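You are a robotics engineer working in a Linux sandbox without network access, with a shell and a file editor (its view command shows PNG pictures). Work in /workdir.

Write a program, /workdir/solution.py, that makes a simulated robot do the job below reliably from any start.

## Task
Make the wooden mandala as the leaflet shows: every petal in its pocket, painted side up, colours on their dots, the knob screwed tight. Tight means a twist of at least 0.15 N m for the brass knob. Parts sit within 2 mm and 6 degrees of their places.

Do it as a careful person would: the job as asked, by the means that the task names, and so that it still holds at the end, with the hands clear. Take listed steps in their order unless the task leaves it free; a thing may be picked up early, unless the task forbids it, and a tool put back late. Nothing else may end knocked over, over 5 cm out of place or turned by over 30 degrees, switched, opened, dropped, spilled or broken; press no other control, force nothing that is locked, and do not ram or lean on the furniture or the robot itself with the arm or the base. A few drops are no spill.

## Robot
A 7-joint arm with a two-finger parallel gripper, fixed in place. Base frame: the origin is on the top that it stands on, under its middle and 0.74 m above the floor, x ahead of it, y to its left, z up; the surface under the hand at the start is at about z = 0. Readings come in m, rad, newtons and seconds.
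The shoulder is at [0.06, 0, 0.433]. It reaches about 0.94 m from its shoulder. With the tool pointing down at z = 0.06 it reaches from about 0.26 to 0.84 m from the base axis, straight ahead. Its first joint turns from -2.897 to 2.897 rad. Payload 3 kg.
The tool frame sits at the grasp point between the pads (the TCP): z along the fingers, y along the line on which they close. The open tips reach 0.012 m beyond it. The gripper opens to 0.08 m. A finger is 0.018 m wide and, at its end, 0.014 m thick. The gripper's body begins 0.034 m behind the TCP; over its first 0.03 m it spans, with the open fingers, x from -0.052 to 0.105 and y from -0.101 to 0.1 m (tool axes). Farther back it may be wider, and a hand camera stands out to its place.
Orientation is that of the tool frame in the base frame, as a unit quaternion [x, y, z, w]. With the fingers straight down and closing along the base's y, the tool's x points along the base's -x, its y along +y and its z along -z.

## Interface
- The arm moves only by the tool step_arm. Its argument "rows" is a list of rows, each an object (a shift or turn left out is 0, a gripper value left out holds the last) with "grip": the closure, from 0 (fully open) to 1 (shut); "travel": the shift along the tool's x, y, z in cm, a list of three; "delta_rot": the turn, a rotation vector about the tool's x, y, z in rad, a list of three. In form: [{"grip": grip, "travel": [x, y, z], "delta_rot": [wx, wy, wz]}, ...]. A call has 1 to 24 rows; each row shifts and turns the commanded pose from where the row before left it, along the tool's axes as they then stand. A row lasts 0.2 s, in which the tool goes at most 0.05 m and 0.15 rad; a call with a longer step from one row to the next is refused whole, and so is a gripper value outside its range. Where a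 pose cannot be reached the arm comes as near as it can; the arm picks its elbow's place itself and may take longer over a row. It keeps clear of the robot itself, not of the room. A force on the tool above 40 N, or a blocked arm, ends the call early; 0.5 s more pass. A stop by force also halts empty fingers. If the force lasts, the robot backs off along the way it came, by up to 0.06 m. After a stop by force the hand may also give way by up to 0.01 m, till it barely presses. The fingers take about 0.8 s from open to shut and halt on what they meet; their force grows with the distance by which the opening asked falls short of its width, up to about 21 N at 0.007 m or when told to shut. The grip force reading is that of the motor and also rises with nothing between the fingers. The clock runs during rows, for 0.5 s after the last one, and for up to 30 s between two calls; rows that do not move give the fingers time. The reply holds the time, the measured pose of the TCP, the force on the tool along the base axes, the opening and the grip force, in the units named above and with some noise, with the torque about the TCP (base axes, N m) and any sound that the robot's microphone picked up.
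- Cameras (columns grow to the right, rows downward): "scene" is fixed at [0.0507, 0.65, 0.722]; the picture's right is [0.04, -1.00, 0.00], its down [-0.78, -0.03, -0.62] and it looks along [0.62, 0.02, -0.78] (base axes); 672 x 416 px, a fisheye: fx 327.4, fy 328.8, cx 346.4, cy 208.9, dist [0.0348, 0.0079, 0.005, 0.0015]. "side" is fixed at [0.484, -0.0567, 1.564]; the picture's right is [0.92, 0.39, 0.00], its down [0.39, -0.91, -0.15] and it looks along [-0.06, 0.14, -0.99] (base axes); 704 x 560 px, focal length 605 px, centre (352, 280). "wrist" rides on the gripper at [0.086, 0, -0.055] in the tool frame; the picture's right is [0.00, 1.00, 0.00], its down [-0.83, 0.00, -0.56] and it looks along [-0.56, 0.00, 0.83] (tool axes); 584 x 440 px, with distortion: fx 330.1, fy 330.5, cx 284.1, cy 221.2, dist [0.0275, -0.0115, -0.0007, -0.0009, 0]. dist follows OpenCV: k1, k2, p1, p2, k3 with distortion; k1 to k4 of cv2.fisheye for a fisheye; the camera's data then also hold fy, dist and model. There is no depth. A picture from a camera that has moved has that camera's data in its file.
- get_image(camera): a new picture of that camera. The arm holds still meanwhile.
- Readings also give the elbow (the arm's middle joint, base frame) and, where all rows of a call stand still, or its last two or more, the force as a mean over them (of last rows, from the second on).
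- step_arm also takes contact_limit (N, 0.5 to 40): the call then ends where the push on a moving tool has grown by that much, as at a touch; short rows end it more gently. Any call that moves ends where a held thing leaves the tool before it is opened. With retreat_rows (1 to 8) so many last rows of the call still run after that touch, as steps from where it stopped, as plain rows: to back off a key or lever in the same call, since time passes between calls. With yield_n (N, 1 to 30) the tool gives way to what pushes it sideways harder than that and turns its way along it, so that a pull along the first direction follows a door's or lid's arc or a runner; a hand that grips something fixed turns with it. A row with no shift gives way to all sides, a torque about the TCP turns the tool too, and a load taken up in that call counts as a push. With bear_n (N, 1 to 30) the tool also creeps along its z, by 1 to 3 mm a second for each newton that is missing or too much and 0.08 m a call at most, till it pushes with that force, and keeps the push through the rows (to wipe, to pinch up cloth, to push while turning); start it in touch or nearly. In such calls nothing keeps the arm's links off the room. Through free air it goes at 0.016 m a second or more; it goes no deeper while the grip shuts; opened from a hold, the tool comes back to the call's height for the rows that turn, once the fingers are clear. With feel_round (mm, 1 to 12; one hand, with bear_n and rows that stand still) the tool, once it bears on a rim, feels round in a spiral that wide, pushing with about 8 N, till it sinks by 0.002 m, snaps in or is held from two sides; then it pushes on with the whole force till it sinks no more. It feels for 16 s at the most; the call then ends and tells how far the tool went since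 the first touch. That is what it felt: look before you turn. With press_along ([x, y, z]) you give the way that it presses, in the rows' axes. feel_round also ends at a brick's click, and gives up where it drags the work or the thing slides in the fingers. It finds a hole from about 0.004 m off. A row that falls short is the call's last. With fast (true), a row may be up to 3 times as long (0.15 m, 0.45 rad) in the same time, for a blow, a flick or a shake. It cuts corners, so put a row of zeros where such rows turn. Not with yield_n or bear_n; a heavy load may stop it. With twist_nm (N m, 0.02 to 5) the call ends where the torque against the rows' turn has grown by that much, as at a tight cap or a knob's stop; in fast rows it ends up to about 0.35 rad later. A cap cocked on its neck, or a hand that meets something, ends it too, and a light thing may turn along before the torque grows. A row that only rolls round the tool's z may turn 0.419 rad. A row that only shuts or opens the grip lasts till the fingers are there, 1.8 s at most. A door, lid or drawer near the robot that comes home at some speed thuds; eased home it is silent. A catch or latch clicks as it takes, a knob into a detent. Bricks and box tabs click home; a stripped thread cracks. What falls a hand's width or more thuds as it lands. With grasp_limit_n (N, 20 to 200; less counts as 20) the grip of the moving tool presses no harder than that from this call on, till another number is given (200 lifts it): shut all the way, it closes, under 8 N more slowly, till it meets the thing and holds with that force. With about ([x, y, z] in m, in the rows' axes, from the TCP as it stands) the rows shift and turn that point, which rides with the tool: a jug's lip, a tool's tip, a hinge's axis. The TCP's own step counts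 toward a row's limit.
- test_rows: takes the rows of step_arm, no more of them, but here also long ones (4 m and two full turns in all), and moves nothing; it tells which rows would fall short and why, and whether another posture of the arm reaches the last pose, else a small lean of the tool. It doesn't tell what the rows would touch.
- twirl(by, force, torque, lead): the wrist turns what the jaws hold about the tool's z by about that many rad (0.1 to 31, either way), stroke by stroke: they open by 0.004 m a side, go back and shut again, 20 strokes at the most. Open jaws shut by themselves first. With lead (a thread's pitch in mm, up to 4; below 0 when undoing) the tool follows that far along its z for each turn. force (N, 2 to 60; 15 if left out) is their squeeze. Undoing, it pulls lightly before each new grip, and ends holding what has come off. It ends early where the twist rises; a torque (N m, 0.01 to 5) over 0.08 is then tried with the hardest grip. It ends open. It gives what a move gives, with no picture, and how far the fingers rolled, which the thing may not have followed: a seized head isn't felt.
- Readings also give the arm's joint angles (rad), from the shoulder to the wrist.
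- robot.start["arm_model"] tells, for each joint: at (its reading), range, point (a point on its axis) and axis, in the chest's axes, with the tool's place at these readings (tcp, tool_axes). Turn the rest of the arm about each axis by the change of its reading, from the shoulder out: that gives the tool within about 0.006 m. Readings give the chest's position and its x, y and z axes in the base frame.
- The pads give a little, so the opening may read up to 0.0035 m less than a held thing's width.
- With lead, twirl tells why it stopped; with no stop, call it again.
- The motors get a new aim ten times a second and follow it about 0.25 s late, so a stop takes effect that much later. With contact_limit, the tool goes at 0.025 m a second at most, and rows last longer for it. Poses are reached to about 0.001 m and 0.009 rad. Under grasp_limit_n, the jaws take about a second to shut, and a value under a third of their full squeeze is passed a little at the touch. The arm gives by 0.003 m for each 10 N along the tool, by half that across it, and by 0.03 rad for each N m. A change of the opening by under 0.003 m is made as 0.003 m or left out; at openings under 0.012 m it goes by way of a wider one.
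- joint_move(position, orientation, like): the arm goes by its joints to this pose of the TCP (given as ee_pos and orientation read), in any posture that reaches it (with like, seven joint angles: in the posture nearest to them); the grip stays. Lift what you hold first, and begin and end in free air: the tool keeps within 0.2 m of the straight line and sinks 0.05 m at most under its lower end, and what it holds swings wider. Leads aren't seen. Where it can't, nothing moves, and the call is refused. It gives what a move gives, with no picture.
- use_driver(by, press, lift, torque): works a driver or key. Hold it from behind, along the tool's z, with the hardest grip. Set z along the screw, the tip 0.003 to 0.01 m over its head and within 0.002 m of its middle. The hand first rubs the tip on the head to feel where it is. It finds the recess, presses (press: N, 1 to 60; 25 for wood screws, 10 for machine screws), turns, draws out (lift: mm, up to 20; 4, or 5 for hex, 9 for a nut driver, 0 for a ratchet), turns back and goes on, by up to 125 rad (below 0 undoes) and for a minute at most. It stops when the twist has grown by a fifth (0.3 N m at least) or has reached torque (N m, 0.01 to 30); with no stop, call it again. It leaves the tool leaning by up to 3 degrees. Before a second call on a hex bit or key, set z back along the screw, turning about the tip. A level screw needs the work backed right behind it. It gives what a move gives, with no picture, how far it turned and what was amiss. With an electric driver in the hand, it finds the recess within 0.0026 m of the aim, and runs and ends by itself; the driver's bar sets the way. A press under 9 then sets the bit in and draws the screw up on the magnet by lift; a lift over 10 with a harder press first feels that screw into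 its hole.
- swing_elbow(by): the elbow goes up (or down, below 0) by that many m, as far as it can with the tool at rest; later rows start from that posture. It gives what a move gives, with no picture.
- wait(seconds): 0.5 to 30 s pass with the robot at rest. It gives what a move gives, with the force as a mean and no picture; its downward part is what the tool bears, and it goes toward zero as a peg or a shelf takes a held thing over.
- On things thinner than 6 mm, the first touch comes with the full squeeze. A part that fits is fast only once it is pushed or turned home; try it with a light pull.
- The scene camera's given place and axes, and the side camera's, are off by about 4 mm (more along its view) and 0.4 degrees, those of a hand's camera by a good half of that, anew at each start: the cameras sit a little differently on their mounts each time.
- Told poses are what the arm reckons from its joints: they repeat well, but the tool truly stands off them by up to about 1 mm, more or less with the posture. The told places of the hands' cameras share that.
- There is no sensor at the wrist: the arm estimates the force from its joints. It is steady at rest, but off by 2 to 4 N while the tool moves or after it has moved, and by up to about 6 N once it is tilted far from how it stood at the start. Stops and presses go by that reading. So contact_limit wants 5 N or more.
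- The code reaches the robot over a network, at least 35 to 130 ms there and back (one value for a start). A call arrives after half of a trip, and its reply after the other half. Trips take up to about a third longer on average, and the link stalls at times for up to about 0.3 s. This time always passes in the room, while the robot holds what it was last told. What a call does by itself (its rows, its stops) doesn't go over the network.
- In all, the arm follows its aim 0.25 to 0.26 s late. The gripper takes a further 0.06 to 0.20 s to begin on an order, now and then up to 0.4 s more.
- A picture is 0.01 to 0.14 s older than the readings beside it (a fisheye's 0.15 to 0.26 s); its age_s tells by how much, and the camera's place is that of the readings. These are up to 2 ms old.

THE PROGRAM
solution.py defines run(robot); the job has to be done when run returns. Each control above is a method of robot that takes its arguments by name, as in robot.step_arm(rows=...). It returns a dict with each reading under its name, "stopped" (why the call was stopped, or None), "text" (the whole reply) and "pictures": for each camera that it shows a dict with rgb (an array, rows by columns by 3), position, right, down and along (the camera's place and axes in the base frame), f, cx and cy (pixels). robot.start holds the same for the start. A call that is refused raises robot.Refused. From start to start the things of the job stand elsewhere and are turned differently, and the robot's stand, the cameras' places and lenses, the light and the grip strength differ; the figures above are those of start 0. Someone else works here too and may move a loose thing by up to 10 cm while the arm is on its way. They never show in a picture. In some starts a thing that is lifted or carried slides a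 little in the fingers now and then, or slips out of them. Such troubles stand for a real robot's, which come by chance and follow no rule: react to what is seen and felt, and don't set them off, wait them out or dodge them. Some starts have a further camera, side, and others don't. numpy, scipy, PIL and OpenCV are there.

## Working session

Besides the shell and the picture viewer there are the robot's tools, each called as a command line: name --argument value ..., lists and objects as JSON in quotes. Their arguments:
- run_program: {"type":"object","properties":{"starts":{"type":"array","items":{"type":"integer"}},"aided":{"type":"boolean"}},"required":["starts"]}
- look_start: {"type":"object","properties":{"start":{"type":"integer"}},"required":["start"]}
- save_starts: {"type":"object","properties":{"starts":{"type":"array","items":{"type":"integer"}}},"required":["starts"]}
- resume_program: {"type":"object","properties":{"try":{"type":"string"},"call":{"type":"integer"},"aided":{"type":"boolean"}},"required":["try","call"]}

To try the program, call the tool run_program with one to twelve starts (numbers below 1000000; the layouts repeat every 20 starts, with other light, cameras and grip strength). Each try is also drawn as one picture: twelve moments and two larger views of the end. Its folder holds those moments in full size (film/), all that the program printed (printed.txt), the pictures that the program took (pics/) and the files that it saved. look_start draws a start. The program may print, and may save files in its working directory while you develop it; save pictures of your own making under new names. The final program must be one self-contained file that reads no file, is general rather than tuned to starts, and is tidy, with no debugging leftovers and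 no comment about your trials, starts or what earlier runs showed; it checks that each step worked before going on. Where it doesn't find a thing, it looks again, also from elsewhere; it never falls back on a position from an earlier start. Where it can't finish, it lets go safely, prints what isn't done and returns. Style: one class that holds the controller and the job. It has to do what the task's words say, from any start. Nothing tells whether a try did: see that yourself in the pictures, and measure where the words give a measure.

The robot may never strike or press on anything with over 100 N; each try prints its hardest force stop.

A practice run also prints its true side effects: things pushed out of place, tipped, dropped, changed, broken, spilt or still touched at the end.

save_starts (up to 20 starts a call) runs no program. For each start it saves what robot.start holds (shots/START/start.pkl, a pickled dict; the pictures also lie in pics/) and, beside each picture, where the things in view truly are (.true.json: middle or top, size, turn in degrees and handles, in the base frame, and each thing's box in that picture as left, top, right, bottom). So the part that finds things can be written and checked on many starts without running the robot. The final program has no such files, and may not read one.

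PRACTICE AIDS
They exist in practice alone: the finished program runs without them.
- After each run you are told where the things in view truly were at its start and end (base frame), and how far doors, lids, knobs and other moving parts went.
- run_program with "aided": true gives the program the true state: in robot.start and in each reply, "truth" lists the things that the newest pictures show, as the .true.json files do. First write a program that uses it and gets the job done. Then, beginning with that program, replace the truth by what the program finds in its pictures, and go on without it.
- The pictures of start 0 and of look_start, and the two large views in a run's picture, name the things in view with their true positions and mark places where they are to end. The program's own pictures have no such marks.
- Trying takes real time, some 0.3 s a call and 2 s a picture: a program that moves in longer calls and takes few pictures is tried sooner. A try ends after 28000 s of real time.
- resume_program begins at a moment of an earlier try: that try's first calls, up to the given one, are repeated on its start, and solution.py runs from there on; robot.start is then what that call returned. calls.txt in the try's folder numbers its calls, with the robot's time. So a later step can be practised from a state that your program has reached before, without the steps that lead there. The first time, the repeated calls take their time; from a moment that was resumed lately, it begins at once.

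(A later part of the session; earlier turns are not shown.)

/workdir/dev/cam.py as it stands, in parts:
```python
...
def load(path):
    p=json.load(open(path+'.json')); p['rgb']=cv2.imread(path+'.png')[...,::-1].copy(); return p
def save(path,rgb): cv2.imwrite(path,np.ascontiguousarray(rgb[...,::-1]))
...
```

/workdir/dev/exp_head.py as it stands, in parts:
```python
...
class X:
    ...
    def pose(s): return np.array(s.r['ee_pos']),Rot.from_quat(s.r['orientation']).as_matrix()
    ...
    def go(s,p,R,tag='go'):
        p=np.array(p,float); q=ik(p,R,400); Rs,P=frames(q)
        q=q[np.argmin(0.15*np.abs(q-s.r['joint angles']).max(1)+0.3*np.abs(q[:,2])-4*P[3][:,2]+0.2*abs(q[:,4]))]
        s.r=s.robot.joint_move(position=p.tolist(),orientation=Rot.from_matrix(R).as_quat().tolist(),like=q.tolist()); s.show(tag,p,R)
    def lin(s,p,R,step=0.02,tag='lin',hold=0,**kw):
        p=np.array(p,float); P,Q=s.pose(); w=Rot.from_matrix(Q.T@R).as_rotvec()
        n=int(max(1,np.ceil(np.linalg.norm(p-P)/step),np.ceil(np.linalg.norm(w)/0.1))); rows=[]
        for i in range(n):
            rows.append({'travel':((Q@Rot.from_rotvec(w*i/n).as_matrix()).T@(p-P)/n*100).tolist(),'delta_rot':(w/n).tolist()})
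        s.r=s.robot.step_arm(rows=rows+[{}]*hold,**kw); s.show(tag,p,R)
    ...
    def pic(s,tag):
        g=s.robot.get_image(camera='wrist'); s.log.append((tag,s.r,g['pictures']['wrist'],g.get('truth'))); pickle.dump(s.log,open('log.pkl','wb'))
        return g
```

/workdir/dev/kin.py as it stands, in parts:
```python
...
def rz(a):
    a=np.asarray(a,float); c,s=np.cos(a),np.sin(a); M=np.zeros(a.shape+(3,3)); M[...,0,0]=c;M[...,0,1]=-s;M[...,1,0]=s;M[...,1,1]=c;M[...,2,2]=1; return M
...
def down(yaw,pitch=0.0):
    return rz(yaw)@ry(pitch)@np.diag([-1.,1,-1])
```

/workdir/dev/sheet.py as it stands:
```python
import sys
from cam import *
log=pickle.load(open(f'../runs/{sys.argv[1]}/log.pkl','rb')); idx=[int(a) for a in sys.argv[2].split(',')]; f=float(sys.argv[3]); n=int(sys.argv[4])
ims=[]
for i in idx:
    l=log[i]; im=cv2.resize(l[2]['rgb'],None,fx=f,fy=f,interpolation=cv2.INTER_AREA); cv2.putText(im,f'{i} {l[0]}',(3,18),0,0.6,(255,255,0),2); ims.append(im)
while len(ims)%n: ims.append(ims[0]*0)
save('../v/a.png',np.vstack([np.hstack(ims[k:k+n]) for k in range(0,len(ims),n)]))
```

View /workdir/v/a.png

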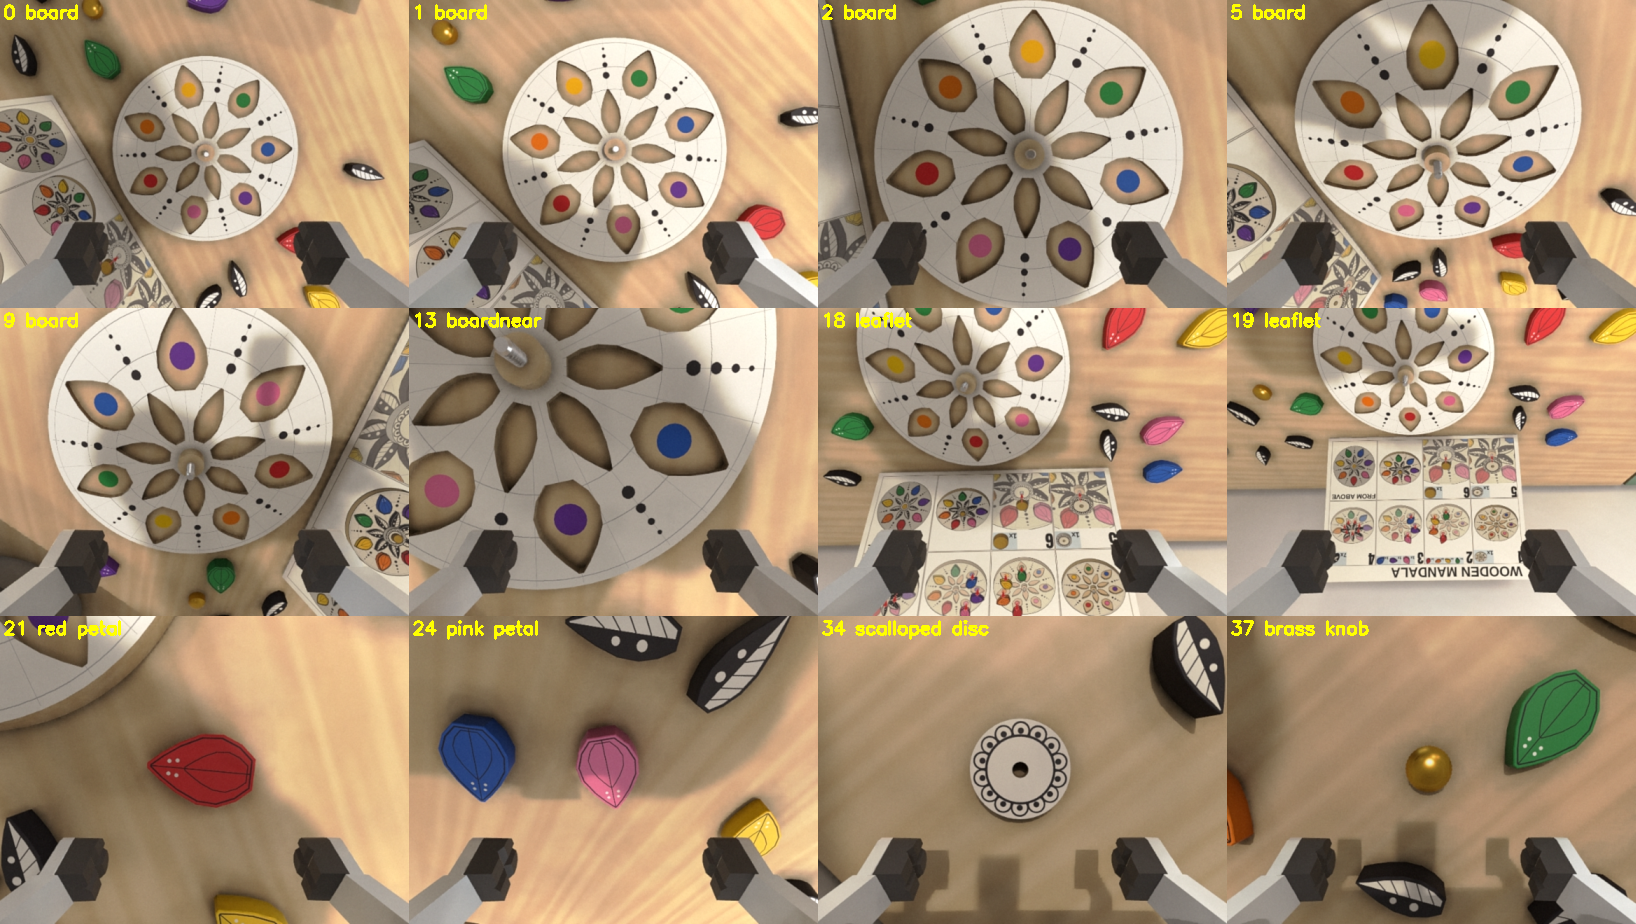

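```bash
cd /workdir/dev; python - <<'E'
from cam import *
log=pickle.load(open('../runs/005_start18/log.pkl','rb'))
for i,l in enumerate(log): print(i,l[0],l[1]['ee_pos'],l[1]['finger_gap'])
log=pickle.load(open('../runs/004_start18/log.pkl','rb'))
for i,l in enumerate(log): print(i,l[0],l[1]['ee_pos'],l[2]['position'],l[2]['along'])
E
python sheet.py 005_start18 0,1,3,4,9,11,12,17,19,25,27,31 0.7 4
```

```text
0 pre [0.4987, 0.2416, 0.0796] 0.0799
1 at [0.4984, 0.2415, 0.0194] 0.0799
2 shut [0.4986, 0.2413, 0.0195] 0.0407
3 lifted [0.499, 0.2417, 0.0891] 0.0407
4 over [0.471, -0.0171, 0.0627] 0.0407
5 in [0.4711, -0.0171, 0.0367] 0.0407
6 after [0.4705, -0.0167, 0.0864] 0.0517
7 pre [0.3628, 0.2978, 0.0795] 0.0398
8 at [0.3635, 0.2986, 0.0199] 0.0398
9 shut [0.3635, 0.2986, 0.0199] 0.0224
10 lifted [0.3622, 0.2976, 0.0894] 0.0224
11 over [0.4453, 0.0744, 0.062] 0.0224
12 in [0.4466, 0.0755, 0.0416] 0.0224
13 after [0.4464, 0.0747, 0.0867] 0.0284
14 pre [0.2158, -0.4186, 0.0743] 0.0797
15 at [0.2164, -0.4193, 0.0148] 0.0797
16 shut [0.2165, -0.4191, 0.0147] 0.0557
17 lifted [0.2159, -0.4187, 0.0839] 0.0557
18 over [0.4048, 0.0489, 0.0767] 0.0557
19 in [0.4056, 0.0487, 0.0509] 0.0556
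20 after [0.4053, 0.0491, 0.1004] 0.0715
21 pre [0.25, -0.1731, 0.0741] 0.0476
22 at [0.2505, -0.1729, 0.0137] 0.0476
23 shut [0.2496, -0.1732, 0.0141] 0.0265
24 lifted [0.2498, -0.1726, 0.0836] 0.0265
25 over [0.4057, 0.0492, 0.087] 0.0265
26 in [0.4044, 0.0487, 0.0696] 0.0265
27 tw [0.4048, 0.0492, 0.0685] 0.0416
28 tw [0.4048, 0.0488, 0.0653] 0.0416
29 tw [0.4025, 0.0483, 0.0611] 0.0413
30 tw [0.4026, 0.0478, 0.0608] 0.043
31 end [0.4039, 0.049, 0.1215] 0.043
0 board [0.4232, 0.0434, 0.2888] [0.3769 0.0297 0.3776] [ 0.0951  0.027  -0.9951]
1 board [0.4506, 0.0403, 0.2259] [0.4109 0.041  0.3185] [-0.0034 -0.0029 -1.    ]
2 board [0.4431, 0.063, 0.1465] [0.4102 0.0413 0.2395] [-0.0011 -0.0065 -1.    ]
3 board [0.4103, 0.0412, 0.1527] [ 0.3874 -0.0196  0.2299] [ 0.1045  0.2715 -0.9567]
4 board [0.4117, -0.0147, 0.172] [ 0.4142 -0.1     0.2261] [-0.0173  0.563  -0.8263]
5 board [0.3618, 0.0136, 0.1713] [ 0.2869 -0.0264  0.2259] [ 0.4958  0.2663 -0.8267]
6 board [0.3621, 0.0656, 0.1713] [0.2872 0.1072 0.2255] [ 0.4959 -0.268  -0.826 ]
7 board [0.3904, 0.0912, 0.1718] [0.3594 0.1716 0.226 ] [ 0.2037 -0.5271 -0.825 ]
8 board [0.41, 0.0382, 0.1519] [0.4119 0.1046 0.2292] [-0.0069 -0.293  -0.9561]
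9 board [0.4329, 0.0719, 0.1761] [0.4797 0.1365 0.2388] [-0.2828 -0.3851 -0.8786]
10 board [0.4331, 0.0082, 0.1765] [ 0.4801 -0.056   0.2392] [-0.2795  0.385  -0.8796]
11 board [0.4317, 0.062, 0.1095] [0.3979 0.0276 0.1984] [ 0.0654  0.0664 -0.9956]
12 boardnear [0.4916, 0.1027, 0.0814] [0.4542 0.0651 0.1676] [ 0.1045  0.1022 -0.9893]
13 boardnear [0.4313, 0.1426, 0.0809] [0.3942 0.105  0.1672] [ 0.1067  0.1022 -0.9891]
14 boardnear [0.3816, 0.102, 0.0808] [0.3442 0.0644 0.1673] [ 0.1063  0.1031 -0.989 ]
15 boardnear [0.4317, 0.0625, 0.0814] [0.3944 0.0248 0.1675] [ 0.1049  0.1029 -0.9891]
16 stud [0.3845, 0.0081, 0.1159] [ 0.3261 -0.0662  0.1521] [ 0.4428  0.5634 -0.6975]
17 stud [0.3687, 0.0399, 0.1154] [0.2746 0.0408 0.1524] [ 0.7136 -0.0009 -0.7006]
18 leaflet [0.4499, 0.1, 0.2998] [0.3906 0.162  0.3544] [ 0.3895 -0.4026 -0.8284]
19 leaflet [0.3501, 0.1496, 0.3498] [0.2819 0.2201 0.3767] [ 0.5463 -0.5572 -0.6254]
20 leaflet [0.5504, 0.1998, 0.3] [0.5337 0.2969 0.3273] [ 0.1336 -0.7682 -0.6262]
21 red petal [0.533, 0.2489, 0.0626] [0.4877 0.2302 0.1512] [ 0.0935  0.0375 -0.9949]
22 red petal [0.498, 0.2259, 0.0934] [0.4673 0.1463 0.1476] [ 0.2034  0.5241 -0.827 ]
23 red petal [0.4918, 0.2388, 0.093] [0.4129 0.2725 0.1471] [ 0.5199 -0.2213 -0.825 ]
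24 pink petal [0.6737, 0.1935, 0.0938] [0.643  0.1143 0.1485] [ 0.2014  0.52   -0.83  ]
25 pink petal [0.6676, 0.207, 0.0935] [0.589  0.2413 0.1476] [ 0.5204 -0.2225 -0.8245]
26 dotted petal [0.3945, 0.3121, 0.0646] [0.3497 0.2935 0.153 ] [ 0.0919  0.0365 -0.9951]
27 dotted petal [0.3594, 0.2889, 0.0956] [0.3291 0.2099 0.1501] [ 0.2025  0.5219 -0.8287]
28 dotted petal [0.3541, 0.3017, 0.0953] [0.2758 0.3357 0.1494] [ 0.5181 -0.2234 -0.8256]
29 dotted petal [0.622, 0.1746, 0.0649] [0.5771 0.1562 0.1537] [ 0.0911  0.0369 -0.9952]
30 dotted petal [0.5864, 0.1518, 0.0953] [0.5555 0.0724 0.1495] [ 0.2046  0.5239 -0.8269]
31 dotted petal [0.5808, 0.1653, 0.0955] [0.5024 0.1987 0.1494] [ 0.5206 -0.2219 -0.8245]
32 leaflet [0.2999, -0.25, 0.2999] [ 0.2404 -0.1882  0.3546] [ 0.3927 -0.4013 -0.8275]
33 leaflet [0.2502, -0.35, 0.3] [ 0.1723 -0.4029  0.3366] [ 0.5897  0.4023 -0.7003]
34 scalloped disc [0.2185, -0.4536, 0.0606] [ 0.2153 -0.4044  0.1495] [ 0.0066 -0.0972 -0.9952]
35 scalloped disc [0.2153, -0.4092, 0.0915] [ 0.2091 -0.3232  0.1455] [ 0.0407 -0.5647 -0.8243]
36 scalloped disc [0.2231, -0.4129, 0.0914] [ 0.2869 -0.3545  0.1457] [-0.4164 -0.3804 -0.8257]
37 brass knob [0.2526, -0.2074, 0.0643] [ 0.2499 -0.1581  0.1526] [ 0.0036 -0.0992 -0.9951]
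38 brass knob [0.2495, -0.1638, 0.0947] [ 0.2432 -0.0778  0.1491] [ 0.0397 -0.5593 -0.828 ]
39 brass knob [0.257, -0.1663, 0.095] [ 0.3207 -0.1083  0.1491] [-0.4176 -0.3812 -0.8248]
```

View /workdir/v/a.png

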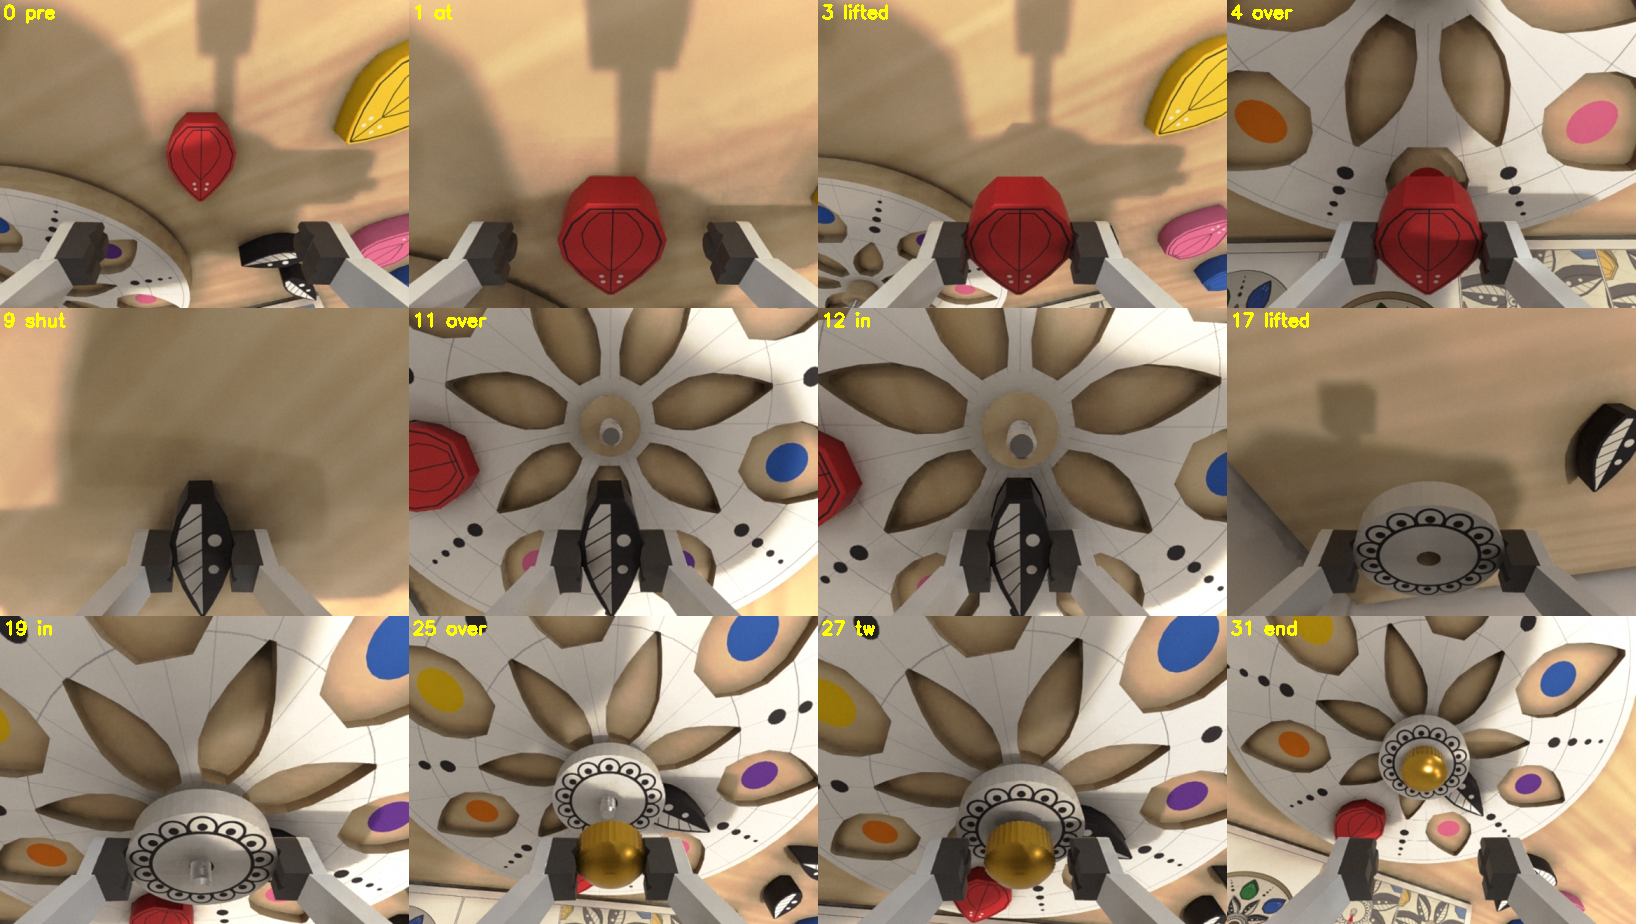

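```bash
cd /workdir; cat dev/kin.py dev/exp_head.py > solution.py; cat >> solution.py <<'E'
def run(robot):
    x=X(robot); P,Q=x.pose()
    x.lin([P[0],P[1],0.42],Q,step=0.04)
    for a in (0,-0.7,0.7):
        x.go(np.array([0.06,0,0.5])+rz(a)@[0.32,0,0],down(a,0.25)); x.pic(f'first {a}')
E
```

```text
(no output)
```

run_program --starts '[20,21,22,23,24,25,26,27,28,29]' --aided true

```text
start 20: the program ran to its end; ended at 8 s after 7 calls; force stops 0; side effects: none; picture: runs/008_start20/film.png
truly, at the start (base frame, m): red petal middle [0.562, 0.503, 0.008], turned -129.0 degrees; orange petal middle [0.289, -0.258, 0.008], turned -91.0 degrees; yellow petal middle [0.732, 0.198, 0.008], turned -78.0 degrees; green petal middle [0.372, -0.176, 0.008], turned -99.0 degrees; blue petal middle [0.797, 0.306, 0.008], turned 10.0 degrees; purple petal middle [0.24, -0.04, 0.008], turned -29.0 degrees; pink petal middle [0.511, 0.371, 0.008], turned 155.0 degrees; dotted petal middle [0.434, 0.303, 0.01], turned 17.0 degrees; dotted petal middle [0.338, -0.095, 0.01], turned -91.0 degrees; dotted petal middle [0.647, 0.15, 0.01], turned 53.0 degrees; dotted petal middle [0.227, -0.184, 0.01], turned -15.0 degrees; dotted petal middle [0.621, 0.401, 0.01], turned -19.0 degrees; dotted petal middle [0.492, -0.335, 0.01], turned 22.0 degrees; dotted petal middle [0.829, 0.122, 0.01], turned -34.0 degrees; scalloped disc middle [0.177, -0.344, 0.006], turned -151.0 degrees; brass knob middle [0.391, -0.379, 0.009], turned -41.0 degrees
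truly, at the end (base frame, m): red petal middle [0.562, 0.503, 0.008], turned -129.0 degrees; orange petal middle [0.289, -0.258, 0.008], turned -91.0 degrees; yellow petal middle [0.732, 0.198, 0.008], turned -78.0 degrees; green petal middle [0.372, -0.176, 0.008], turned -99.0 degrees; blue petal middle [0.797, 0.306, 0.008], turned 10.0 degrees; purple petal middle [0.24, -0.04, 0.008], turned -29.0 degrees; pink petal middle [0.511, 0.371, 0.008], turned 155.0 degrees; dotted petal middle [0.434, 0.303, 0.01], turned 17.0 degrees; dotted petal middle [0.338, -0.095, 0.01], turned -91.0 degrees; dotted petal middle [0.647, 0.15, 0.01], turned 53.0 degrees; dotted petal middle [0.227, -0.184, 0.01], turned -15.0 degrees; dotted petal middle [0.621, 0.401, 0.01], turned -19.0 degrees; dotted petal middle [0.492, -0.335, 0.01], turned 22.0 degrees; dotted petal middle [0.829, 0.122, 0.01], turned -34.0 degrees; scalloped disc middle [0.177, -0.344, 0.006], turned -151.0 degrees; brass knob middle [0.391, -0.379, 0.009], turned -41.0 degrees
lin 1.2 [0.4999, 0.0218, 0.4208] err [-0.4  0.2  0.8] [ 0. -2.  0.] F [1.8, -2.0, -1.0] [0.2, 0.17, 0.04] gap 0.08 0.1 None []
go 2.7 [0.3802, -0.0003, 0.5008] err [ 0.2 -0.3  0.8] [-0.7 -3.3 -6. ] F [1.6, -2.2, 1.1] [0.3, 0.14, -0.13] gap 0.08 0.1 None []
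go 4.7 [0.3046, -0.2067, 0.5] err [-0.15 -0.55  0.  ] [ 0.1  0.  -4.1] F [1.3, -1.0, 1.0] [0.05, 0.16, 0.1] gap 0.08 0.0 None []
go 7.8 [0.3047, 0.2069, 0.4999] err [-0.05  0.75 -0.1 ] [-2.7  5.1 -2.4] F [2.2, -2.6, 0.6] [0.35, 0.23, 0.08] gap 0.08 0.1 None []

start 21: the program ran to its end; ended at 8 s after 7 calls; force stops 0; side effects: none; picture: runs/008_start21/film.png
truly, at the start (base frame, m): red petal middle [0.356, 0.252, 0.008], turned -171.0 degrees; orange petal middle [0.271, -0.237, 0.008], turned -178.0 degrees; yellow petal middle [0.269, 0.303, 0.008], turned 108.0 degrees; green petal middle [0.371, -0.223, 0.008], turned 21.0 degrees; blue petal middle [0.472, 0.279, 0.008], turned -171.0 degrees; purple petal middle [0.276, -0.315, 0.008], turned -31.0 degrees; pink petal middle [0.382, 0.159, 0.008], turned -158.0 degrees; dotted petal middle [0.213, 0.194, 0.01], turned 80.0 degrees; dotted petal middle [0.408, -0.44, 0.01], turned 167.0 degrees; dotted petal middle [0.118, 0.34, 0.01], turned 128.0 degrees; dotted petal middle [0.126, -0.283, 0.01], turned -6.0 degrees; dotted petal middle [0.431, 0.352, 0.01], turned 141.0 degrees; dotted petal middle [0.44, -0.361, 0.01], turned -98.0 degrees; dotted petal middle [0.274, 0.196, 0.01], turned -169.0 degrees; scalloped disc middle [0.531, -0.364, 0.006], turned 60.0 degrees; brass knob middle [0.179, -0.226, 0.009], turned 123.0 degrees
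truly, at the end (base frame, m): red petal middle [0.356, 0.252, 0.008], turned -171.0 degrees; orange petal middle [0.271, -0.237, 0.008], turned -178.0 degrees; yellow petal middle [0.269, 0.303, 0.008], turned 108.0 degrees; green petal middle [0.371, -0.223, 0.008], turned 21.0 degrees; blue petal middle [0.472, 0.279, 0.008], turned -171.0 degrees; purple petal middle [0.276, -0.315, 0.008], turned -31.0 degrees; pink petal middle [0.382, 0.159, 0.008], turned -158.0 degrees; dotted petal middle [0.213, 0.194, 0.01], turned 80.0 degrees; dotted petal middle [0.408, -0.44, 0.01], turned 167.0 degrees; dotted petal middle [0.118, 0.34, 0.01], turned 128.0 degrees; dotted petal middle [0.126, -0.283, 0.01], turned -6.0 degrees; dotted petal middle [0.431, 0.352, 0.01], turned 141.0 degrees; dotted petal middle [0.44, -0.361, 0.01], turned -98.0 degrees; dotted petal middle [0.274, 0.196, 0.01], turned -169.0 degrees; scalloped disc middle [0.531, -0.364, 0.006], turned 60.0 degrees; brass knob middle [0.179, -0.226, 0.009], turned 123.0 degrees
lin 1.4 [0.4798, 0.2876, 0.4202] err [-0.2 -0.6  0.2] [ 2. -2.  0.] F [-2.3, 0.3, 0.4] [0.0, -0.19, -0.11] gap 0.0799 0.0 None []
go 3.3 [0.3804, -0.0004, 0.4998] err [ 0.4 -0.4 -0.2] [-0.2 -1.3 -2. ] F [-1.3, 0.3, 0.8] [0.07, -0.19, -0.05] gap 0.0799 0.1 None []
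go 5.3 [0.3048, -0.2065, 0.4999] err [ 0.05 -0.35 -0.1 ] [ 5.4 -4.3 -0.5] F [-2.0, 0.8, 0.0] [-0.01, -0.13, 0.07] gap 0.0799 0.1 None []
go 8.3 [0.3041, 0.2065, 0.4995] err [-0.65  0.35 -0.5 ] [-4.5  0.5  4.5] F [-1.3, 0.0, 0.6] [0.02, -0.23, -0.01] gap 0.0799 0.0 None []

start 22: the program ran to its end; ended at 9 s after 7 calls; force stops 0; side effects: none; picture: runs/008_start22/film.png
truly, at the start (base frame, m): red petal middle [0.374, 0.018, 0.008], turned -143.0 degrees; orange petal middle [0.013, -0.203, 0.008], turned -134.0 degrees; yellow petal middle [0.654, -0.11, 0.008], turned -102.0 degrees; green petal middle [0.181, -0.288, 0.008], turned -65.0 degrees; blue petal middle [0.715, -0.45, 0.008], turned -115.0 degrees; purple petal middle [0.185, 0.0, 0.008], turned -108.0 degrees; pink petal middle [0.743, -0.13, 0.008], turned 13.0 degrees; dotted petal middle [0.716, 0.017, 0.01], turned -4.0 degrees; dotted petal middle [0.161, -0.13, 0.01], turned -52.0 degrees; dotted petal middle [0.848, -0.155, 0.01], turned -16.0 degrees; dotted petal middle [0.101, -0.221, 0.01], turned 133.0 degrees; dotted petal middle [0.846, -0.283, 0.01], turned -128.0 degrees; dotted petal middle [0.002, -0.441, 0.01], turned -86.0 degrees; dotted petal middle [0.565, -0.217, 0.01], turned -29.0 degrees; scalloped disc middle [-0.051, -0.308, 0.006], turned -161.0 degrees; brass knob middle [0.091, -0.456, 0.009], turned 141.0 degrees
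truly, at the end (base frame, m): red petal middle [0.374, 0.018, 0.008], turned -143.0 degrees; orange petal middle [0.013, -0.203, 0.008], turned -134.0 degrees; yellow petal middle [0.654, -0.11, 0.008], turned -102.0 degrees; green petal middle [0.181, -0.288, 0.008], turned -65.0 degrees; blue petal middle [0.715, -0.45, 0.008], turned -115.0 degrees; purple petal middle [0.185, 0.0, 0.008], turned -108.0 degrees; pink petal middle [0.743, -0.13, 0.008], turned 13.0 degrees; dotted petal middle [0.716, 0.017, 0.01], turned -4.0 degrees; dotted petal middle [0.161, -0.13, 0.01], turned -52.0 degrees; dotted petal middle [0.848, -0.155, 0.01], turned -16.0 degrees; dotted petal middle [0.101, -0.221, 0.01], turned 133.0 degrees; dotted petal middle [0.846, -0.283, 0.01], turned -128.0 degrees; dotted petal middle [0.002, -0.441, 0.01], turned -86.0 degrees; dotted petal middle [0.565, -0.217, 0.01], turned -29.0 degrees; scalloped disc middle [-0.051, -0.308, 0.006], turned -161.0 degrees; brass knob middle [0.091, -0.456, 0.009], turned 141.0 degrees
lin 1.6 [0.5595, -0.0133, 0.4206] err [-0.4  0.   0.6] [ 0. -2.  0.] F [0.9, -0.8, 0.1] [0.13, -0.14, -0.11] gap 0.08 0.1 None []
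go 3.2 [0.3801, 0.0001, 0.5001] err [0.1 0.1 0.1] [-3.7 -3.3  2.5] F [0.4, -0.8, -0.2] [-0.05, -0.05, -0.09] gap 0.08 0.0 None []
go 5.2 [0.3048, -0.2063, 0.5001] err [ 0.05 -0.15  0.1 ] [ 4.2 -1.8 -0.2] F [0.8, -0.9, 1.0] [0.01, 0.04, 0.14] gap 0.08 0.0 None []
go 8.4 [0.3046, 0.2068, 0.4998] err [-0.15  0.65 -0.2 ] [ 0.9 -4.1 -0.1] F [1.0, -1.6, 0.1] [0.05, 0.02, 0.22] gap 0.08 0.0 None []

start 23: the program ran to its end; ended at 8 s after 7 calls; force stops 0; side effects: none; picture: runs/008_start23/film.png
truly, at the start (base frame, m): red petal middle [0.38, 0.312, 0.008], turned -109.0 degrees; orange petal middle [0.147, -0.276, 0.008], turned -42.0 degrees; yellow petal middle [0.629, 0.041, 0.008], turned -113.0 degrees; green petal middle [0.205, -0.441, 0.008], turned -177.0 degrees; blue petal middle [0.647, 0.347, 0.008], turned -121.0 degrees; purple petal middle [0.246, -0.165, 0.008], turned -64.0 degrees; pink petal middle [0.559, 0.134, 0.008], turned 150.0 degrees; dotted petal middle [0.734, 0.043, 0.01], turned 46.0 degrees; dotted petal middle [0.356, -0.428, 0.01], turned -98.0 degrees; dotted petal middle [0.409, 0.408, 0.01], turned 59.0 degrees; dotted petal middle [0.06, -0.211, 0.01], turned -59.0 degrees; dotted petal middle [0.271, 0.223, 0.01], turned 5.0 degrees; dotted petal middle [0.341, -0.225, 0.01], turned 44.0 degrees; dotted petal middle [0.637, 0.189, 0.01], turned -145.0 degrees; scalloped disc middle [0.269, -0.322, 0.006], turned -102.0 degrees; brass knob middle [0.191, -0.213, 0.009], turned -3.0 degrees
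truly, at the end (base frame, m): red petal middle [0.38, 0.312, 0.008], turned -109.0 degrees; orange petal middle [0.147, -0.276, 0.008], turned -42.0 degrees; yellow petal middle [0.629, 0.041, 0.008], turned -113.0 degrees; green petal middle [0.205, -0.441, 0.008], turned -177.0 degrees; blue petal middle [0.647, 0.347, 0.008], turned -121.0 degrees; purple petal middle [0.246, -0.165, 0.008], turned -64.0 degrees; pink petal middle [0.559, 0.134, 0.008], turned 150.0 degrees; dotted petal middle [0.734, 0.043, 0.01], turned 46.0 degrees; dotted petal middle [0.356, -0.428, 0.01], turned -98.0 degrees; dotted petal middle [0.409, 0.408, 0.01], turned 59.0 degrees; dotted petal middle [0.06, -0.211, 0.01], turned -59.0 degrees; dotted petal middle [0.271, 0.223, 0.01], turned 5.0 degrees; dotted petal middle [0.341, -0.225, 0.01], turned 44.0 degrees; dotted petal middle [0.637, 0.189, 0.01], turned -145.0 degrees; scalloped disc middle [0.269, -0.322, 0.006], turned -102.0 degrees; brass knob middle [0.191, -0.213, 0.009], turned -3.0 degrees
lin 1.6 [0.5563, -0.0536, 0.421] err [-0.9  0.3  1. ] [ 0. -2.  0.] F [0.9, -0.6, -0.7] [-0.06, 0.33, -0.47] gap 0.0799 0.1 None []
go 3.2 [0.3794, 0.0001, 0.5002] err [-0.6  0.1  0.2] [-6.2 -7.5 -1.2] F [0.8, -0.6, -0.8] [-0.06, 0.15, -0.15] gap 0.0799 0.0 None []
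go 5.2 [0.3048, -0.2065, 0.5] err [ 0.05 -0.35  0.  ] [1.8 3.3 0.5] F [0.2, 0.3, -2.9] [-0.03, 0.19, -0.06] gap 0.0799 0.1 None []
go 8.3 [0.304, 0.2062, 0.4996] err [-0.75  0.05 -0.4 ] [1.7 0.4 1.3] F [0.9, 0.6, 0.1] [-0.08, 0.02, -0.23] gap 0.0799 0.1 None []

start 24: the program ran to its end; ended at 10 s after 7 calls; force stops 0; side effects: none; picture: runs/008_start24/film.png
truly, at the start (base frame, m): red petal middle [0.668, -0.303, 0.008], turned 123.0 degrees; orange petal middle [-0.033, -0.312, 0.008], turned -85.0 degrees; yellow petal middle [0.551, -0.242, 0.008], turned -132.0 degrees; green petal middle [0.071, -0.41, 0.008], turned -92.0 degrees; blue petal middle [0.734, -0.435, 0.008], turned -105.0 degrees; purple petal middle [-0.138, -0.368, 0.008], turned -54.0 degrees; pink petal middle [0.603, -0.51, 0.008], turned 96.0 degrees; dotted petal middle [0.636, -0.228, 0.01], turned 162.0 degrees; dotted petal middle [0.123, -0.223, 0.01], turned -91.0 degrees; dotted petal middle [0.787, -0.28, 0.01], turned -122.0 degrees; dotted petal middle [-0.046, -0.228, 0.01], turned -116.0 degrees; dotted petal middle [0.565, -0.425, 0.01], turned -128.0 degrees; dotted petal middle [0.005, -0.452, 0.01], turned -12.0 degrees; dotted petal middle [0.563, -0.137, 0.01], turned 122.0 degrees; scalloped disc middle [-0.041, -0.541, 0.006], turned -167.0 degrees; brass knob middle [0.07, -0.294, 0.009], turned -51.0 degrees
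truly, at the end (base frame, m): red petal middle [0.668, -0.303, 0.008], turned 123.0 degrees; orange petal middle [-0.033, -0.312, 0.008], turned -85.0 degrees; yellow petal middle [0.551, -0.242, 0.008], turned -132.0 degrees; green petal middle [0.071, -0.41, 0.008], turned -92.0 degrees; blue petal middle [0.734, -0.435, 0.008], turned -105.0 degrees; purple petal middle [-0.138, -0.368, 0.008], turned -54.0 degrees; pink petal middle [0.603, -0.51, 0.008], turned 96.0 degrees; dotted petal middle [0.636, -0.228, 0.01], turned 162.0 degrees; dotted petal middle [0.123, -0.223, 0.01], turned -91.0 degrees; dotted petal middle [0.787, -0.28, 0.01], turned -122.0 degrees; dotted petal middle [-0.046, -0.228, 0.01], turned -116.0 degrees; dotted petal middle [0.565, -0.425, 0.01], turned -128.0 degrees; dotted petal middle [0.005, -0.452, 0.01], turned -12.0 degrees; dotted petal middle [0.563, -0.137, 0.01], turned 122.0 degrees; scalloped disc middle [-0.041, -0.541, 0.006], turned -167.0 degrees; brass knob middle [0.07, -0.294, 0.009], turned -51.0 degrees
lin 1.6 [-0.0047, -0.4277, 0.4209] err [0.  0.3 0.9] [-2.  0. -0.] F [0.0, 0.8, 0.9] [-0.06, -0.12, -0.08] gap 0.08 0.1 None []
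go 5.2 [0.3803, 0.0001, 0.5005] err [0.3 0.1 0.5] [-4.   0.7  0.5] F [-3.2, -0.4, 0.6] [0.0, -0.59, -0.06] gap 0.08 0.0 None []
go 7.2 [0.3044, -0.2068, 0.5003] err [-0.35 -0.65  0.3 ] [ 0.9 -4.8 -0.1] F [0.2, -1.3, 2.0] [0.1, 0.02, 0.06] gap 0.08 0.1 None []
go 10.3 [0.3045, 0.2065, 0.5001] err [-0.25  0.35  0.1 ] [-3.9  2.6 -2.1] F [-0.5, -2.1, 1.7] [0.22, -0.27, -0.13] gap 0.08 0.0 None []

start 25: the program ran to its end; ended at 9 s after 7 calls; force stops 0; side effects: none; picture: runs/008_start25/film.png
truly, at the start (base frame, m): red petal middle [0.338, 0.402, 0.008], turned -25.0 degrees; orange petal middle [0.228, -0.043, 0.008], turned -115.0 degrees; yellow petal middle [0.601, 0.448, 0.008], turned 82.0 degrees; green petal middle [0.327, -0.038, 0.008], turned -5.0 degrees; blue petal middle [0.215, 0.624, 0.008], turned -89.0 degrees; purple petal middle [0.567, -0.109, 0.008], turned -157.0 degrees; pink petal middle [0.355, 0.566, 0.008], turned 103.0 degrees; dotted petal middle [0.245, 0.542, 0.01], turned 16.0 degrees; dotted petal middle [0.314, -0.151, 0.01], turned 138.0 degrees; dotted petal middle [0.232, 0.449, 0.01], turned 35.0 degrees; dotted petal middle [0.178, -0.195, 0.01], turned 18.0 degrees; dotted petal middle [0.485, 0.526, 0.01], turned -130.0 degrees; dotted petal middle [0.403, -0.102, 0.01], turned -98.0 degrees; dotted petal middle [0.356, 0.485, 0.01], turned 77.0 degrees; scalloped disc middle [0.382, -0.259, 0.006], turned -99.0 degrees; brass knob middle [0.493, -0.202, 0.009], turned 149.0 degrees
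truly, at the end (base frame, m): red petal middle [0.338, 0.402, 0.008], turned -25.0 degrees; orange petal middle [0.228, -0.043, 0.008], turned -115.0 degrees; yellow petal middle [0.601, 0.448, 0.008], turned 82.0 degrees; green petal middle [0.327, -0.038, 0.008], turned -5.0 degrees; blue petal middle [0.215, 0.624, 0.008], turned -89.0 degrees; purple petal middle [0.567, -0.109, 0.008], turned -157.0 degrees; pink petal middle [0.355, 0.566, 0.008], turned 103.0 degrees; dotted petal middle [0.245, 0.542, 0.01], turned 16.0 degrees; dotted petal middle [0.314, -0.151, 0.01], turned 138.0 degrees; dotted petal middle [0.232, 0.449, 0.01], turned 35.0 degrees; dotted petal middle [0.178, -0.195, 0.01], turned 18.0 degrees; dotted petal middle [0.485, 0.526, 0.01], turned -130.0 degrees; dotted petal middle [0.403, -0.102, 0.01], turned -98.0 degrees; dotted petal middle [0.356, 0.485, 0.01], turned 77.0 degrees; scalloped disc middle [0.382, -0.259, 0.006], turned -99.0 degrees; brass knob middle [0.493, -0.202, 0.009], turned 149.0 degrees
lin 1.2 [0.3047, 0.384, 0.4207] err [-0.2 -0.2  0.7] [0. 0. 0.] F [-2.2, 1.8, 0.1] [-0.21, -0.26, 0.0] gap 0.0801 0.1 None []
go 3.6 [0.3796, -0.0001, 0.5002] err [-0.4 -0.1  0.2] [ 4.2 -1.3  1.5] F [-1.5, 1.2, -0.1] [-0.27, -0.16, 0.07] gap 0.0801 0.2 None []
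go 5.7 [0.3048, -0.2061, 0.4999] err [ 0.05  0.05 -0.1 ] [-2.3 -1.5 -1.4] F [-0.7, 1.2, 0.1] [-0.13, -0.22, 0.09] gap 0.0801 0.1 None []
go 8.9 [0.3047, 0.2063, 0.4997] err [-0.05  0.15 -0.3 ] [-0.4 -0.4 -0.3] F [-1.6, 1.3, -0.7] [-0.11, -0.36, 0.07] gap 0.0801 0.1 None []

start 26: the program ran to its end; ended at 10 s after 7 calls; force stops 0; side effects: none; picture: runs/008_start26/film.png
truly, at the start (base frame, m): red petal middle [0.406, 0.04, 0.008], turned -36.0 degrees; orange petal middle [0.214, -0.61, 0.008], turned -11.0 degrees; yellow petal middle [0.399, -0.167, 0.008], turned -8.0 degrees; green petal middle [0.12, -0.435, 0.008], turned -42.0 degrees; blue petal middle [0.578, -0.195, 0.008], turned -83.0 degrees; purple petal middle [-0.018, -0.317, 0.008], turned -67.0 degrees; pink petal middle [0.496, 0.082, 0.008], turned -101.0 degrees; dotted petal middle [0.358, 0.133, 0.01], turned 88.0 degrees; dotted petal middle [0.044, -0.382, 0.01], turned 153.0 degrees; dotted petal middle [0.534, -0.111, 0.01], turned -21.0 degrees; dotted petal middle [-0.117, -0.241, 0.01], turned -32.0 degrees; dotted petal middle [0.214, 0.023, 0.01], turned 14.0 degrees; dotted petal middle [0.029, -0.687, 0.01], turned -113.0 degrees; dotted petal middle [0.377, -0.064, 0.01], turned 73.0 degrees; scalloped disc middle [0.018, -0.584, 0.006], turned 43.0 degrees; brass knob middle [0.041, -0.51, 0.009], turned 117.0 degrees
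truly, at the end (base frame, m): red petal middle [0.406, 0.04, 0.008], turned -36.0 degrees; orange petal middle [0.214, -0.61, 0.008], turned -11.0 degrees; yellow petal middle [0.399, -0.167, 0.008], turned -8.0 degrees; green petal middle [0.12, -0.435, 0.008], turned -42.0 degrees; blue petal middle [0.578, -0.195, 0.008], turned -83.0 degrees; purple petal middle [-0.018, -0.317, 0.008], turned -67.0 degrees; pink petal middle [0.496, 0.082, 0.008], turned -101.0 degrees; dotted petal middle [0.358, 0.133, 0.01], turned 88.0 degrees; dotted petal middle [0.044, -0.382, 0.01], turned 153.0 degrees; dotted petal middle [0.534, -0.111, 0.01], turned -21.0 degrees; dotted petal middle [-0.117, -0.241, 0.01], turned -32.0 degrees; dotted petal middle [0.214, 0.023, 0.01], turned 14.0 degrees; dotted petal middle [0.029, -0.687, 0.01], turned -113.0 degrees; dotted petal middle [0.377, -0.064, 0.01], turned 73.0 degrees; scalloped disc middle [0.018, -0.584, 0.006], turned 43.0 degrees; brass knob middle [0.041, -0.51, 0.009], turned 117.0 degrees
lin 1.6 [0.1558, -0.4654, 0.4208] err [-0.2  0.2  0.8] [0. 0. 0.] F [-2.0, -2.5, -2.2] [0.28, -0.07, -0.09] gap 0.0801 0.1 None []
go 4.6 [0.3801, 0.0001, 0.5003] err [0.1 0.1 0.3] [-2.  -1.3  0.2] F [0.5, -1.8, -0.5] [0.24, 0.15, -0.11] gap 0.0801 0.0 None []
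go 6.6 [0.3047, -0.2069, 0.4997] err [-0.05 -0.75 -0.3 ] [-0.8 -4.4  2.7] F [-1.1, -0.7, -0.2] [0.14, 0.12, -0.07] gap 0.0801 0.1 None []
go 9.7 [0.3045, 0.2063, 0.4999] err [-0.25  0.15 -0.1 ] [-0.1  0.   4.1] F [1.3, -0.7, -1.3] [0.11, 0.16, -0.1] gap 0.0801 0.1 None []

start 27: the program ran to its end; ended at 8 s after 7 calls; force stops 0; side effects: none; picture: runs/008_start27/film.png
truly, at the start (base frame, m): red petal middle [0.022, 0.313, 0.008], turned -177.0 degrees; orange petal middle [0.304, -0.367, 0.008], turned -156.0 degrees; yellow petal middle [0.149, 0.37, 0.008], turned -3.0 degrees; green petal middle [0.404, -0.128, 0.008], turned -1.0 degrees; blue petal middle [0.382, 0.259, 0.008], turned -1.0 degrees; purple petal middle [0.114, -0.176, 0.008], turned 15.0 degrees; pink petal middle [0.537, 0.378, 0.008], turned 33.0 degrees; dotted petal middle [0.44, 0.336, 0.01], turned 10.0 degrees; dotted petal middle [0.214, -0.146, 0.01], turned 35.0 degrees; dotted petal middle [0.454, 0.511, 0.01], turned -11.0 degrees; dotted petal middle [0.423, -0.204, 0.01], turned -26.0 degrees; dotted petal middle [0.247, 0.261, 0.01], turned -97.0 degrees; dotted petal middle [0.328, -0.153, 0.01], turned 111.0 degrees; dotted petal middle [0.303, 0.39, 0.01], turned 160.0 degrees; scalloped disc middle [0.58, -0.336, 0.006], turned 105.0 degrees; brass knob middle [0.508, -0.185, 0.009], turned -172.0 degrees
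truly, at the end (base frame, m): red petal middle [0.022, 0.313, 0.008], turned -177.0 degrees; orange petal middle [0.304, -0.367, 0.008], turned -156.0 degrees; yellow petal middle [0.149, 0.37, 0.008], turned -3.0 degrees; green petal middle [0.404, -0.128, 0.008], turned -1.0 degrees; blue petal middle [0.382, 0.259, 0.008], turned -1.0 degrees; purple petal middle [0.114, -0.176, 0.008], turned 15.0 degrees; pink petal middle [0.537, 0.378, 0.008], turned 33.0 degrees; dotted petal middle [0.44, 0.336, 0.01], turned 10.0 degrees; dotted petal middle [0.214, -0.146, 0.01], turned 35.0 degrees; dotted petal middle [0.454, 0.511, 0.01], turned -11.0 degrees; dotted petal middle [0.423, -0.204, 0.01], turned -26.0 degrees; dotted petal middle [0.247, 0.261, 0.01], turned -97.0 degrees; dotted petal middle [0.328, -0.153, 0.01], turned 111.0 degrees; dotted petal middle [0.303, 0.39, 0.01], turned 160.0 degrees; scalloped disc middle [0.58, -0.336, 0.006], turned 105.0 degrees; brass knob middle [0.508, -0.185, 0.009], turned -172.0 degrees
lin 1.2 [0.3594, 0.4289, 0.4201] err [ 0.1 -0.1  0.1] [ 0. -2.  2.] F [1.4, 0.2, -0.8] [-0.11, 0.01, -0.02] gap 0.08 0.1 None []
go 3.5 [0.3802, -0.0006, 0.5003] err [ 0.2 -0.6  0.3] [ 2.5 -1.3  3.7] F [2.0, 0.3, -0.5] [-0.19, 0.12, 0.01] gap 0.08 0.1 None []
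go 5.4 [0.3042, -0.2063, 0.5001] err [-0.55 -0.15  0.1 ] [ 0.9 -4.8 -0.1] F [0.6, 1.0, 0.2] [-0.21, -0.09, 0.13] gap 0.08 0.1 None []
go 8.4 [0.3046, 0.2063, 0.4999] err [-0.15  0.15 -0.1 ] [ 1.4  0.3 -0.6] F [1.6, -2.3, 0.8] [0.08, -0.06, -0.16] gap 0.08 0.0 None []

start 28: the program ran to its end; ended at 9 s after 7 calls; force stops 0; side effects: none; picture: runs/008_start28/film.png
truly, at the start (base frame, m): red petal middle [0.502, 0.436, 0.008], turned -122.0 degrees; orange petal middle [0.231, -0.034, 0.008], turned -172.0 degrees; yellow petal middle [0.397, 0.575, 0.008], turned 169.0 degrees; green petal middle [0.369, -0.16, 0.008], turned -65.0 degrees; blue petal middle [0.269, 0.372, 0.008], turned -111.0 degrees; purple petal middle [0.225, -0.108, 0.008], turned -16.0 degrees; pink petal middle [0.216, 0.635, 0.008], turned 87.0 degrees; dotted petal middle [0.146, 0.396, 0.01], turned 114.0 degrees; dotted petal middle [0.351, -0.058, 0.01], turned 113.0 degrees; dotted petal middle [0.256, 0.522, 0.01], turned -78.0 degrees; dotted petal middle [0.082, -0.144, 0.01], turned -3.0 degrees; dotted petal middle [0.404, 0.366, 0.01], turned 112.0 degrees; dotted petal middle [0.538, -0.109, 0.01], turned -115.0 degrees; dotted petal middle [0.047, 0.502, 0.01], turned -81.0 degrees; scalloped disc middle [0.468, -0.226, 0.006], turned -12.0 degrees; brass knob middle [0.424, -0.079, 0.009], turned -97.0 degrees
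truly, at the end (base frame, m): red petal middle [0.502, 0.436, 0.008], turned -122.0 degrees; orange petal middle [0.231, -0.034, 0.008], turned -172.0 degrees; yellow petal middle [0.397, 0.575, 0.008], turned 169.0 degrees; green petal middle [0.369, -0.16, 0.008], turned -65.0 degrees; blue petal middle [0.269, 0.372, 0.008], turned -111.0 degrees; purple petal middle [0.225, -0.108, 0.008], turned -16.0 degrees; pink petal middle [0.216, 0.635, 0.008], turned 87.0 degrees; dotted petal middle [0.146, 0.396, 0.01], turned 114.0 degrees; dotted petal middle [0.351, -0.058, 0.01], turned 113.0 degrees; dotted petal middle [0.256, 0.522, 0.01], turned -78.0 degrees; dotted petal middle [0.082, -0.144, 0.01], turned -3.0 degrees; dotted petal middle [0.404, 0.366, 0.01], turned 112.0 degrees; dotted petal middle [0.538, -0.109, 0.01], turned -115.0 degrees; dotted petal middle [0.047, 0.502, 0.01], turned -81.0 degrees; scalloped disc middle [0.468, -0.226, 0.006], turned -12.0 degrees; brass knob middle [0.424, -0.079, 0.009], turned -97.0 degrees
lin 1.2 [0.3027, 0.4388, 0.4203] err [-0.3 -0.2  0.3] [0. 0. 2.] F [-0.8, -0.5, -0.2] [0.21, -0.25, -0.26] gap 0.08 0.2 None []
go 3.6 [0.38, -0.0007, 0.5001] err [ 0.  -0.7  0.1] [ 1.5 -1.3 -4.2] F [-0.6, 0.4, -0.6] [-0.04, -0.35, -0.17] gap 0.08 0.0 None []
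go 5.6 [0.3045, -0.2064, 0.4998] err [-0.25 -0.25 -0.2 ] [-1.7  0.4 -1.3] F [0.2, 1.3, -0.6] [-0.07, -0.1, -0.06] gap 0.08 0.0 None []
go 8.6 [0.3047, 0.2061, 0.4999] err [-0.05 -0.05 -0.1 ] [-5.1  2.4  4.4] F [0.4, -0.9, -0.9] [0.19, -0.1, -0.22] gap 0.08 0.0 None []

start 29: the program ran to its end; ended at 8 s after 7 calls; force stops 0; side effects: none; picture: runs/008_start29/film.png
truly, at the start (base frame, m): red petal middle [0.294, 0.53, 0.008], turned 99.0 degrees; orange petal middle [0.306, -0.198, 0.008], turned -21.0 degrees; yellow petal middle [0.521, 0.494, 0.008], turned -52.0 degrees; green petal middle [0.425, -0.013, 0.008], turned -4.0 degrees; blue petal middle [0.219, 0.401, 0.008], turned -125.0 degrees; purple petal middle [0.219, -0.091, 0.008], turned -24.0 degrees; pink petal middle [0.09, 0.43, 0.008], turned -75.0 degrees; dotted petal middle [0.351, 0.624, 0.01], turned 149.0 degrees; dotted petal middle [0.442, -0.213, 0.01], turned -61.0 degrees; dotted petal middle [0.42, 0.353, 0.01], turned 158.0 degrees; dotted petal middle [0.345, -0.022, 0.01], turned -75.0 degrees; dotted petal middle [0.112, 0.527, 0.01], turned -41.0 degrees; dotted petal middle [0.26, -0.008, 0.01], turned 7.0 degrees; dotted petal middle [0.393, 0.483, 0.01], turned 76.0 degrees; scalloped disc middle [0.343, -0.285, 0.006], turned -154.0 degrees; brass knob middle [0.539, -0.123, 0.009], turned 107.0 degrees
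truly, at the end (base frame, m): red petal middle [0.294, 0.53, 0.008], turned 99.0 degrees; orange petal middle [0.306, -0.198, 0.008], turned -21.0 degrees; yellow petal middle [0.521, 0.494, 0.008], turned -52.0 degrees; green petal middle [0.425, -0.013, 0.008], turned -4.0 degrees; blue petal middle [0.219, 0.401, 0.008], turned -125.0 degrees; purple petal middle [0.219, -0.091, 0.008], turned -24.0 degrees; pink petal middle [0.09, 0.43, 0.008], turned -75.0 degrees; dotted petal middle [0.351, 0.624, 0.01], turned 149.0 degrees; dotted petal middle [0.442, -0.213, 0.01], turned -61.0 degrees; dotted petal middle [0.42, 0.353, 0.01], turned 158.0 degrees; dotted petal middle [0.345, -0.022, 0.01], turned -75.0 degrees; dotted petal middle [0.112, 0.527, 0.01], turned -41.0 degrees; dotted petal middle [0.26, -0.008, 0.01], turned 7.0 degrees; dotted petal middle [0.393, 0.483, 0.01], turned 76.0 degrees; scalloped disc middle [0.343, -0.285, 0.006], turned -154.0 degrees; brass knob middle [0.539, -0.123, 0.009], turned 107.0 degrees
lin 1.2 [0.4798, -0.0684, 0.4206] err [-0.4 -0.4  0.6] [ 0. -2.  0.] F [-1.3, -0.7, -3.1] [0.01, 0.0, -0.04] gap 0.08 0.0 None []
go 2.6 [0.38, 0.0002, 0.5] err [0.  0.2 0. ] [ 1.5 -7.5 -4.2] F [-0.5, -1.2, -2.1] [0.08, 0.1, -0.13] gap 0.08 0.1 None []
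go 4.6 [0.304, -0.2067, 0.5] err [-0.75 -0.55  0.  ] [ 2.1 -1.  -1.8] F [-0.8, -0.8, -0.9] [-0.04, -0.01, 0.0] gap 0.08 0.0 None []
go 7.6 [0.3043, 0.2061, 0.4999] err [-0.45 -0.05 -0.1 ] [ 1.4 -4.   3.6] F [-1.4, -1.6, -2.8] [0.02, -0.03, -0.05] gap 0.08 0.0 None []
```

```bash
cd /workdir/dev; python - <<'E'
from cam import *
ims=[]
for n in range(20,30):
    log=pickle.load(open(f'../runs/008_start{n}/log.pkl','rb'))
    ims.append(np.vstack([cv2.resize(l[2]['rgb'],None,fx=0.55,fy=0.55,interpolation=cv2.INTER_AREA) for l in log]))
save('../v/a.png',np.vstack([np.hstack(ims[:5]),np.hstack(ims[5:])]))
E
```

```text
(no output)
```

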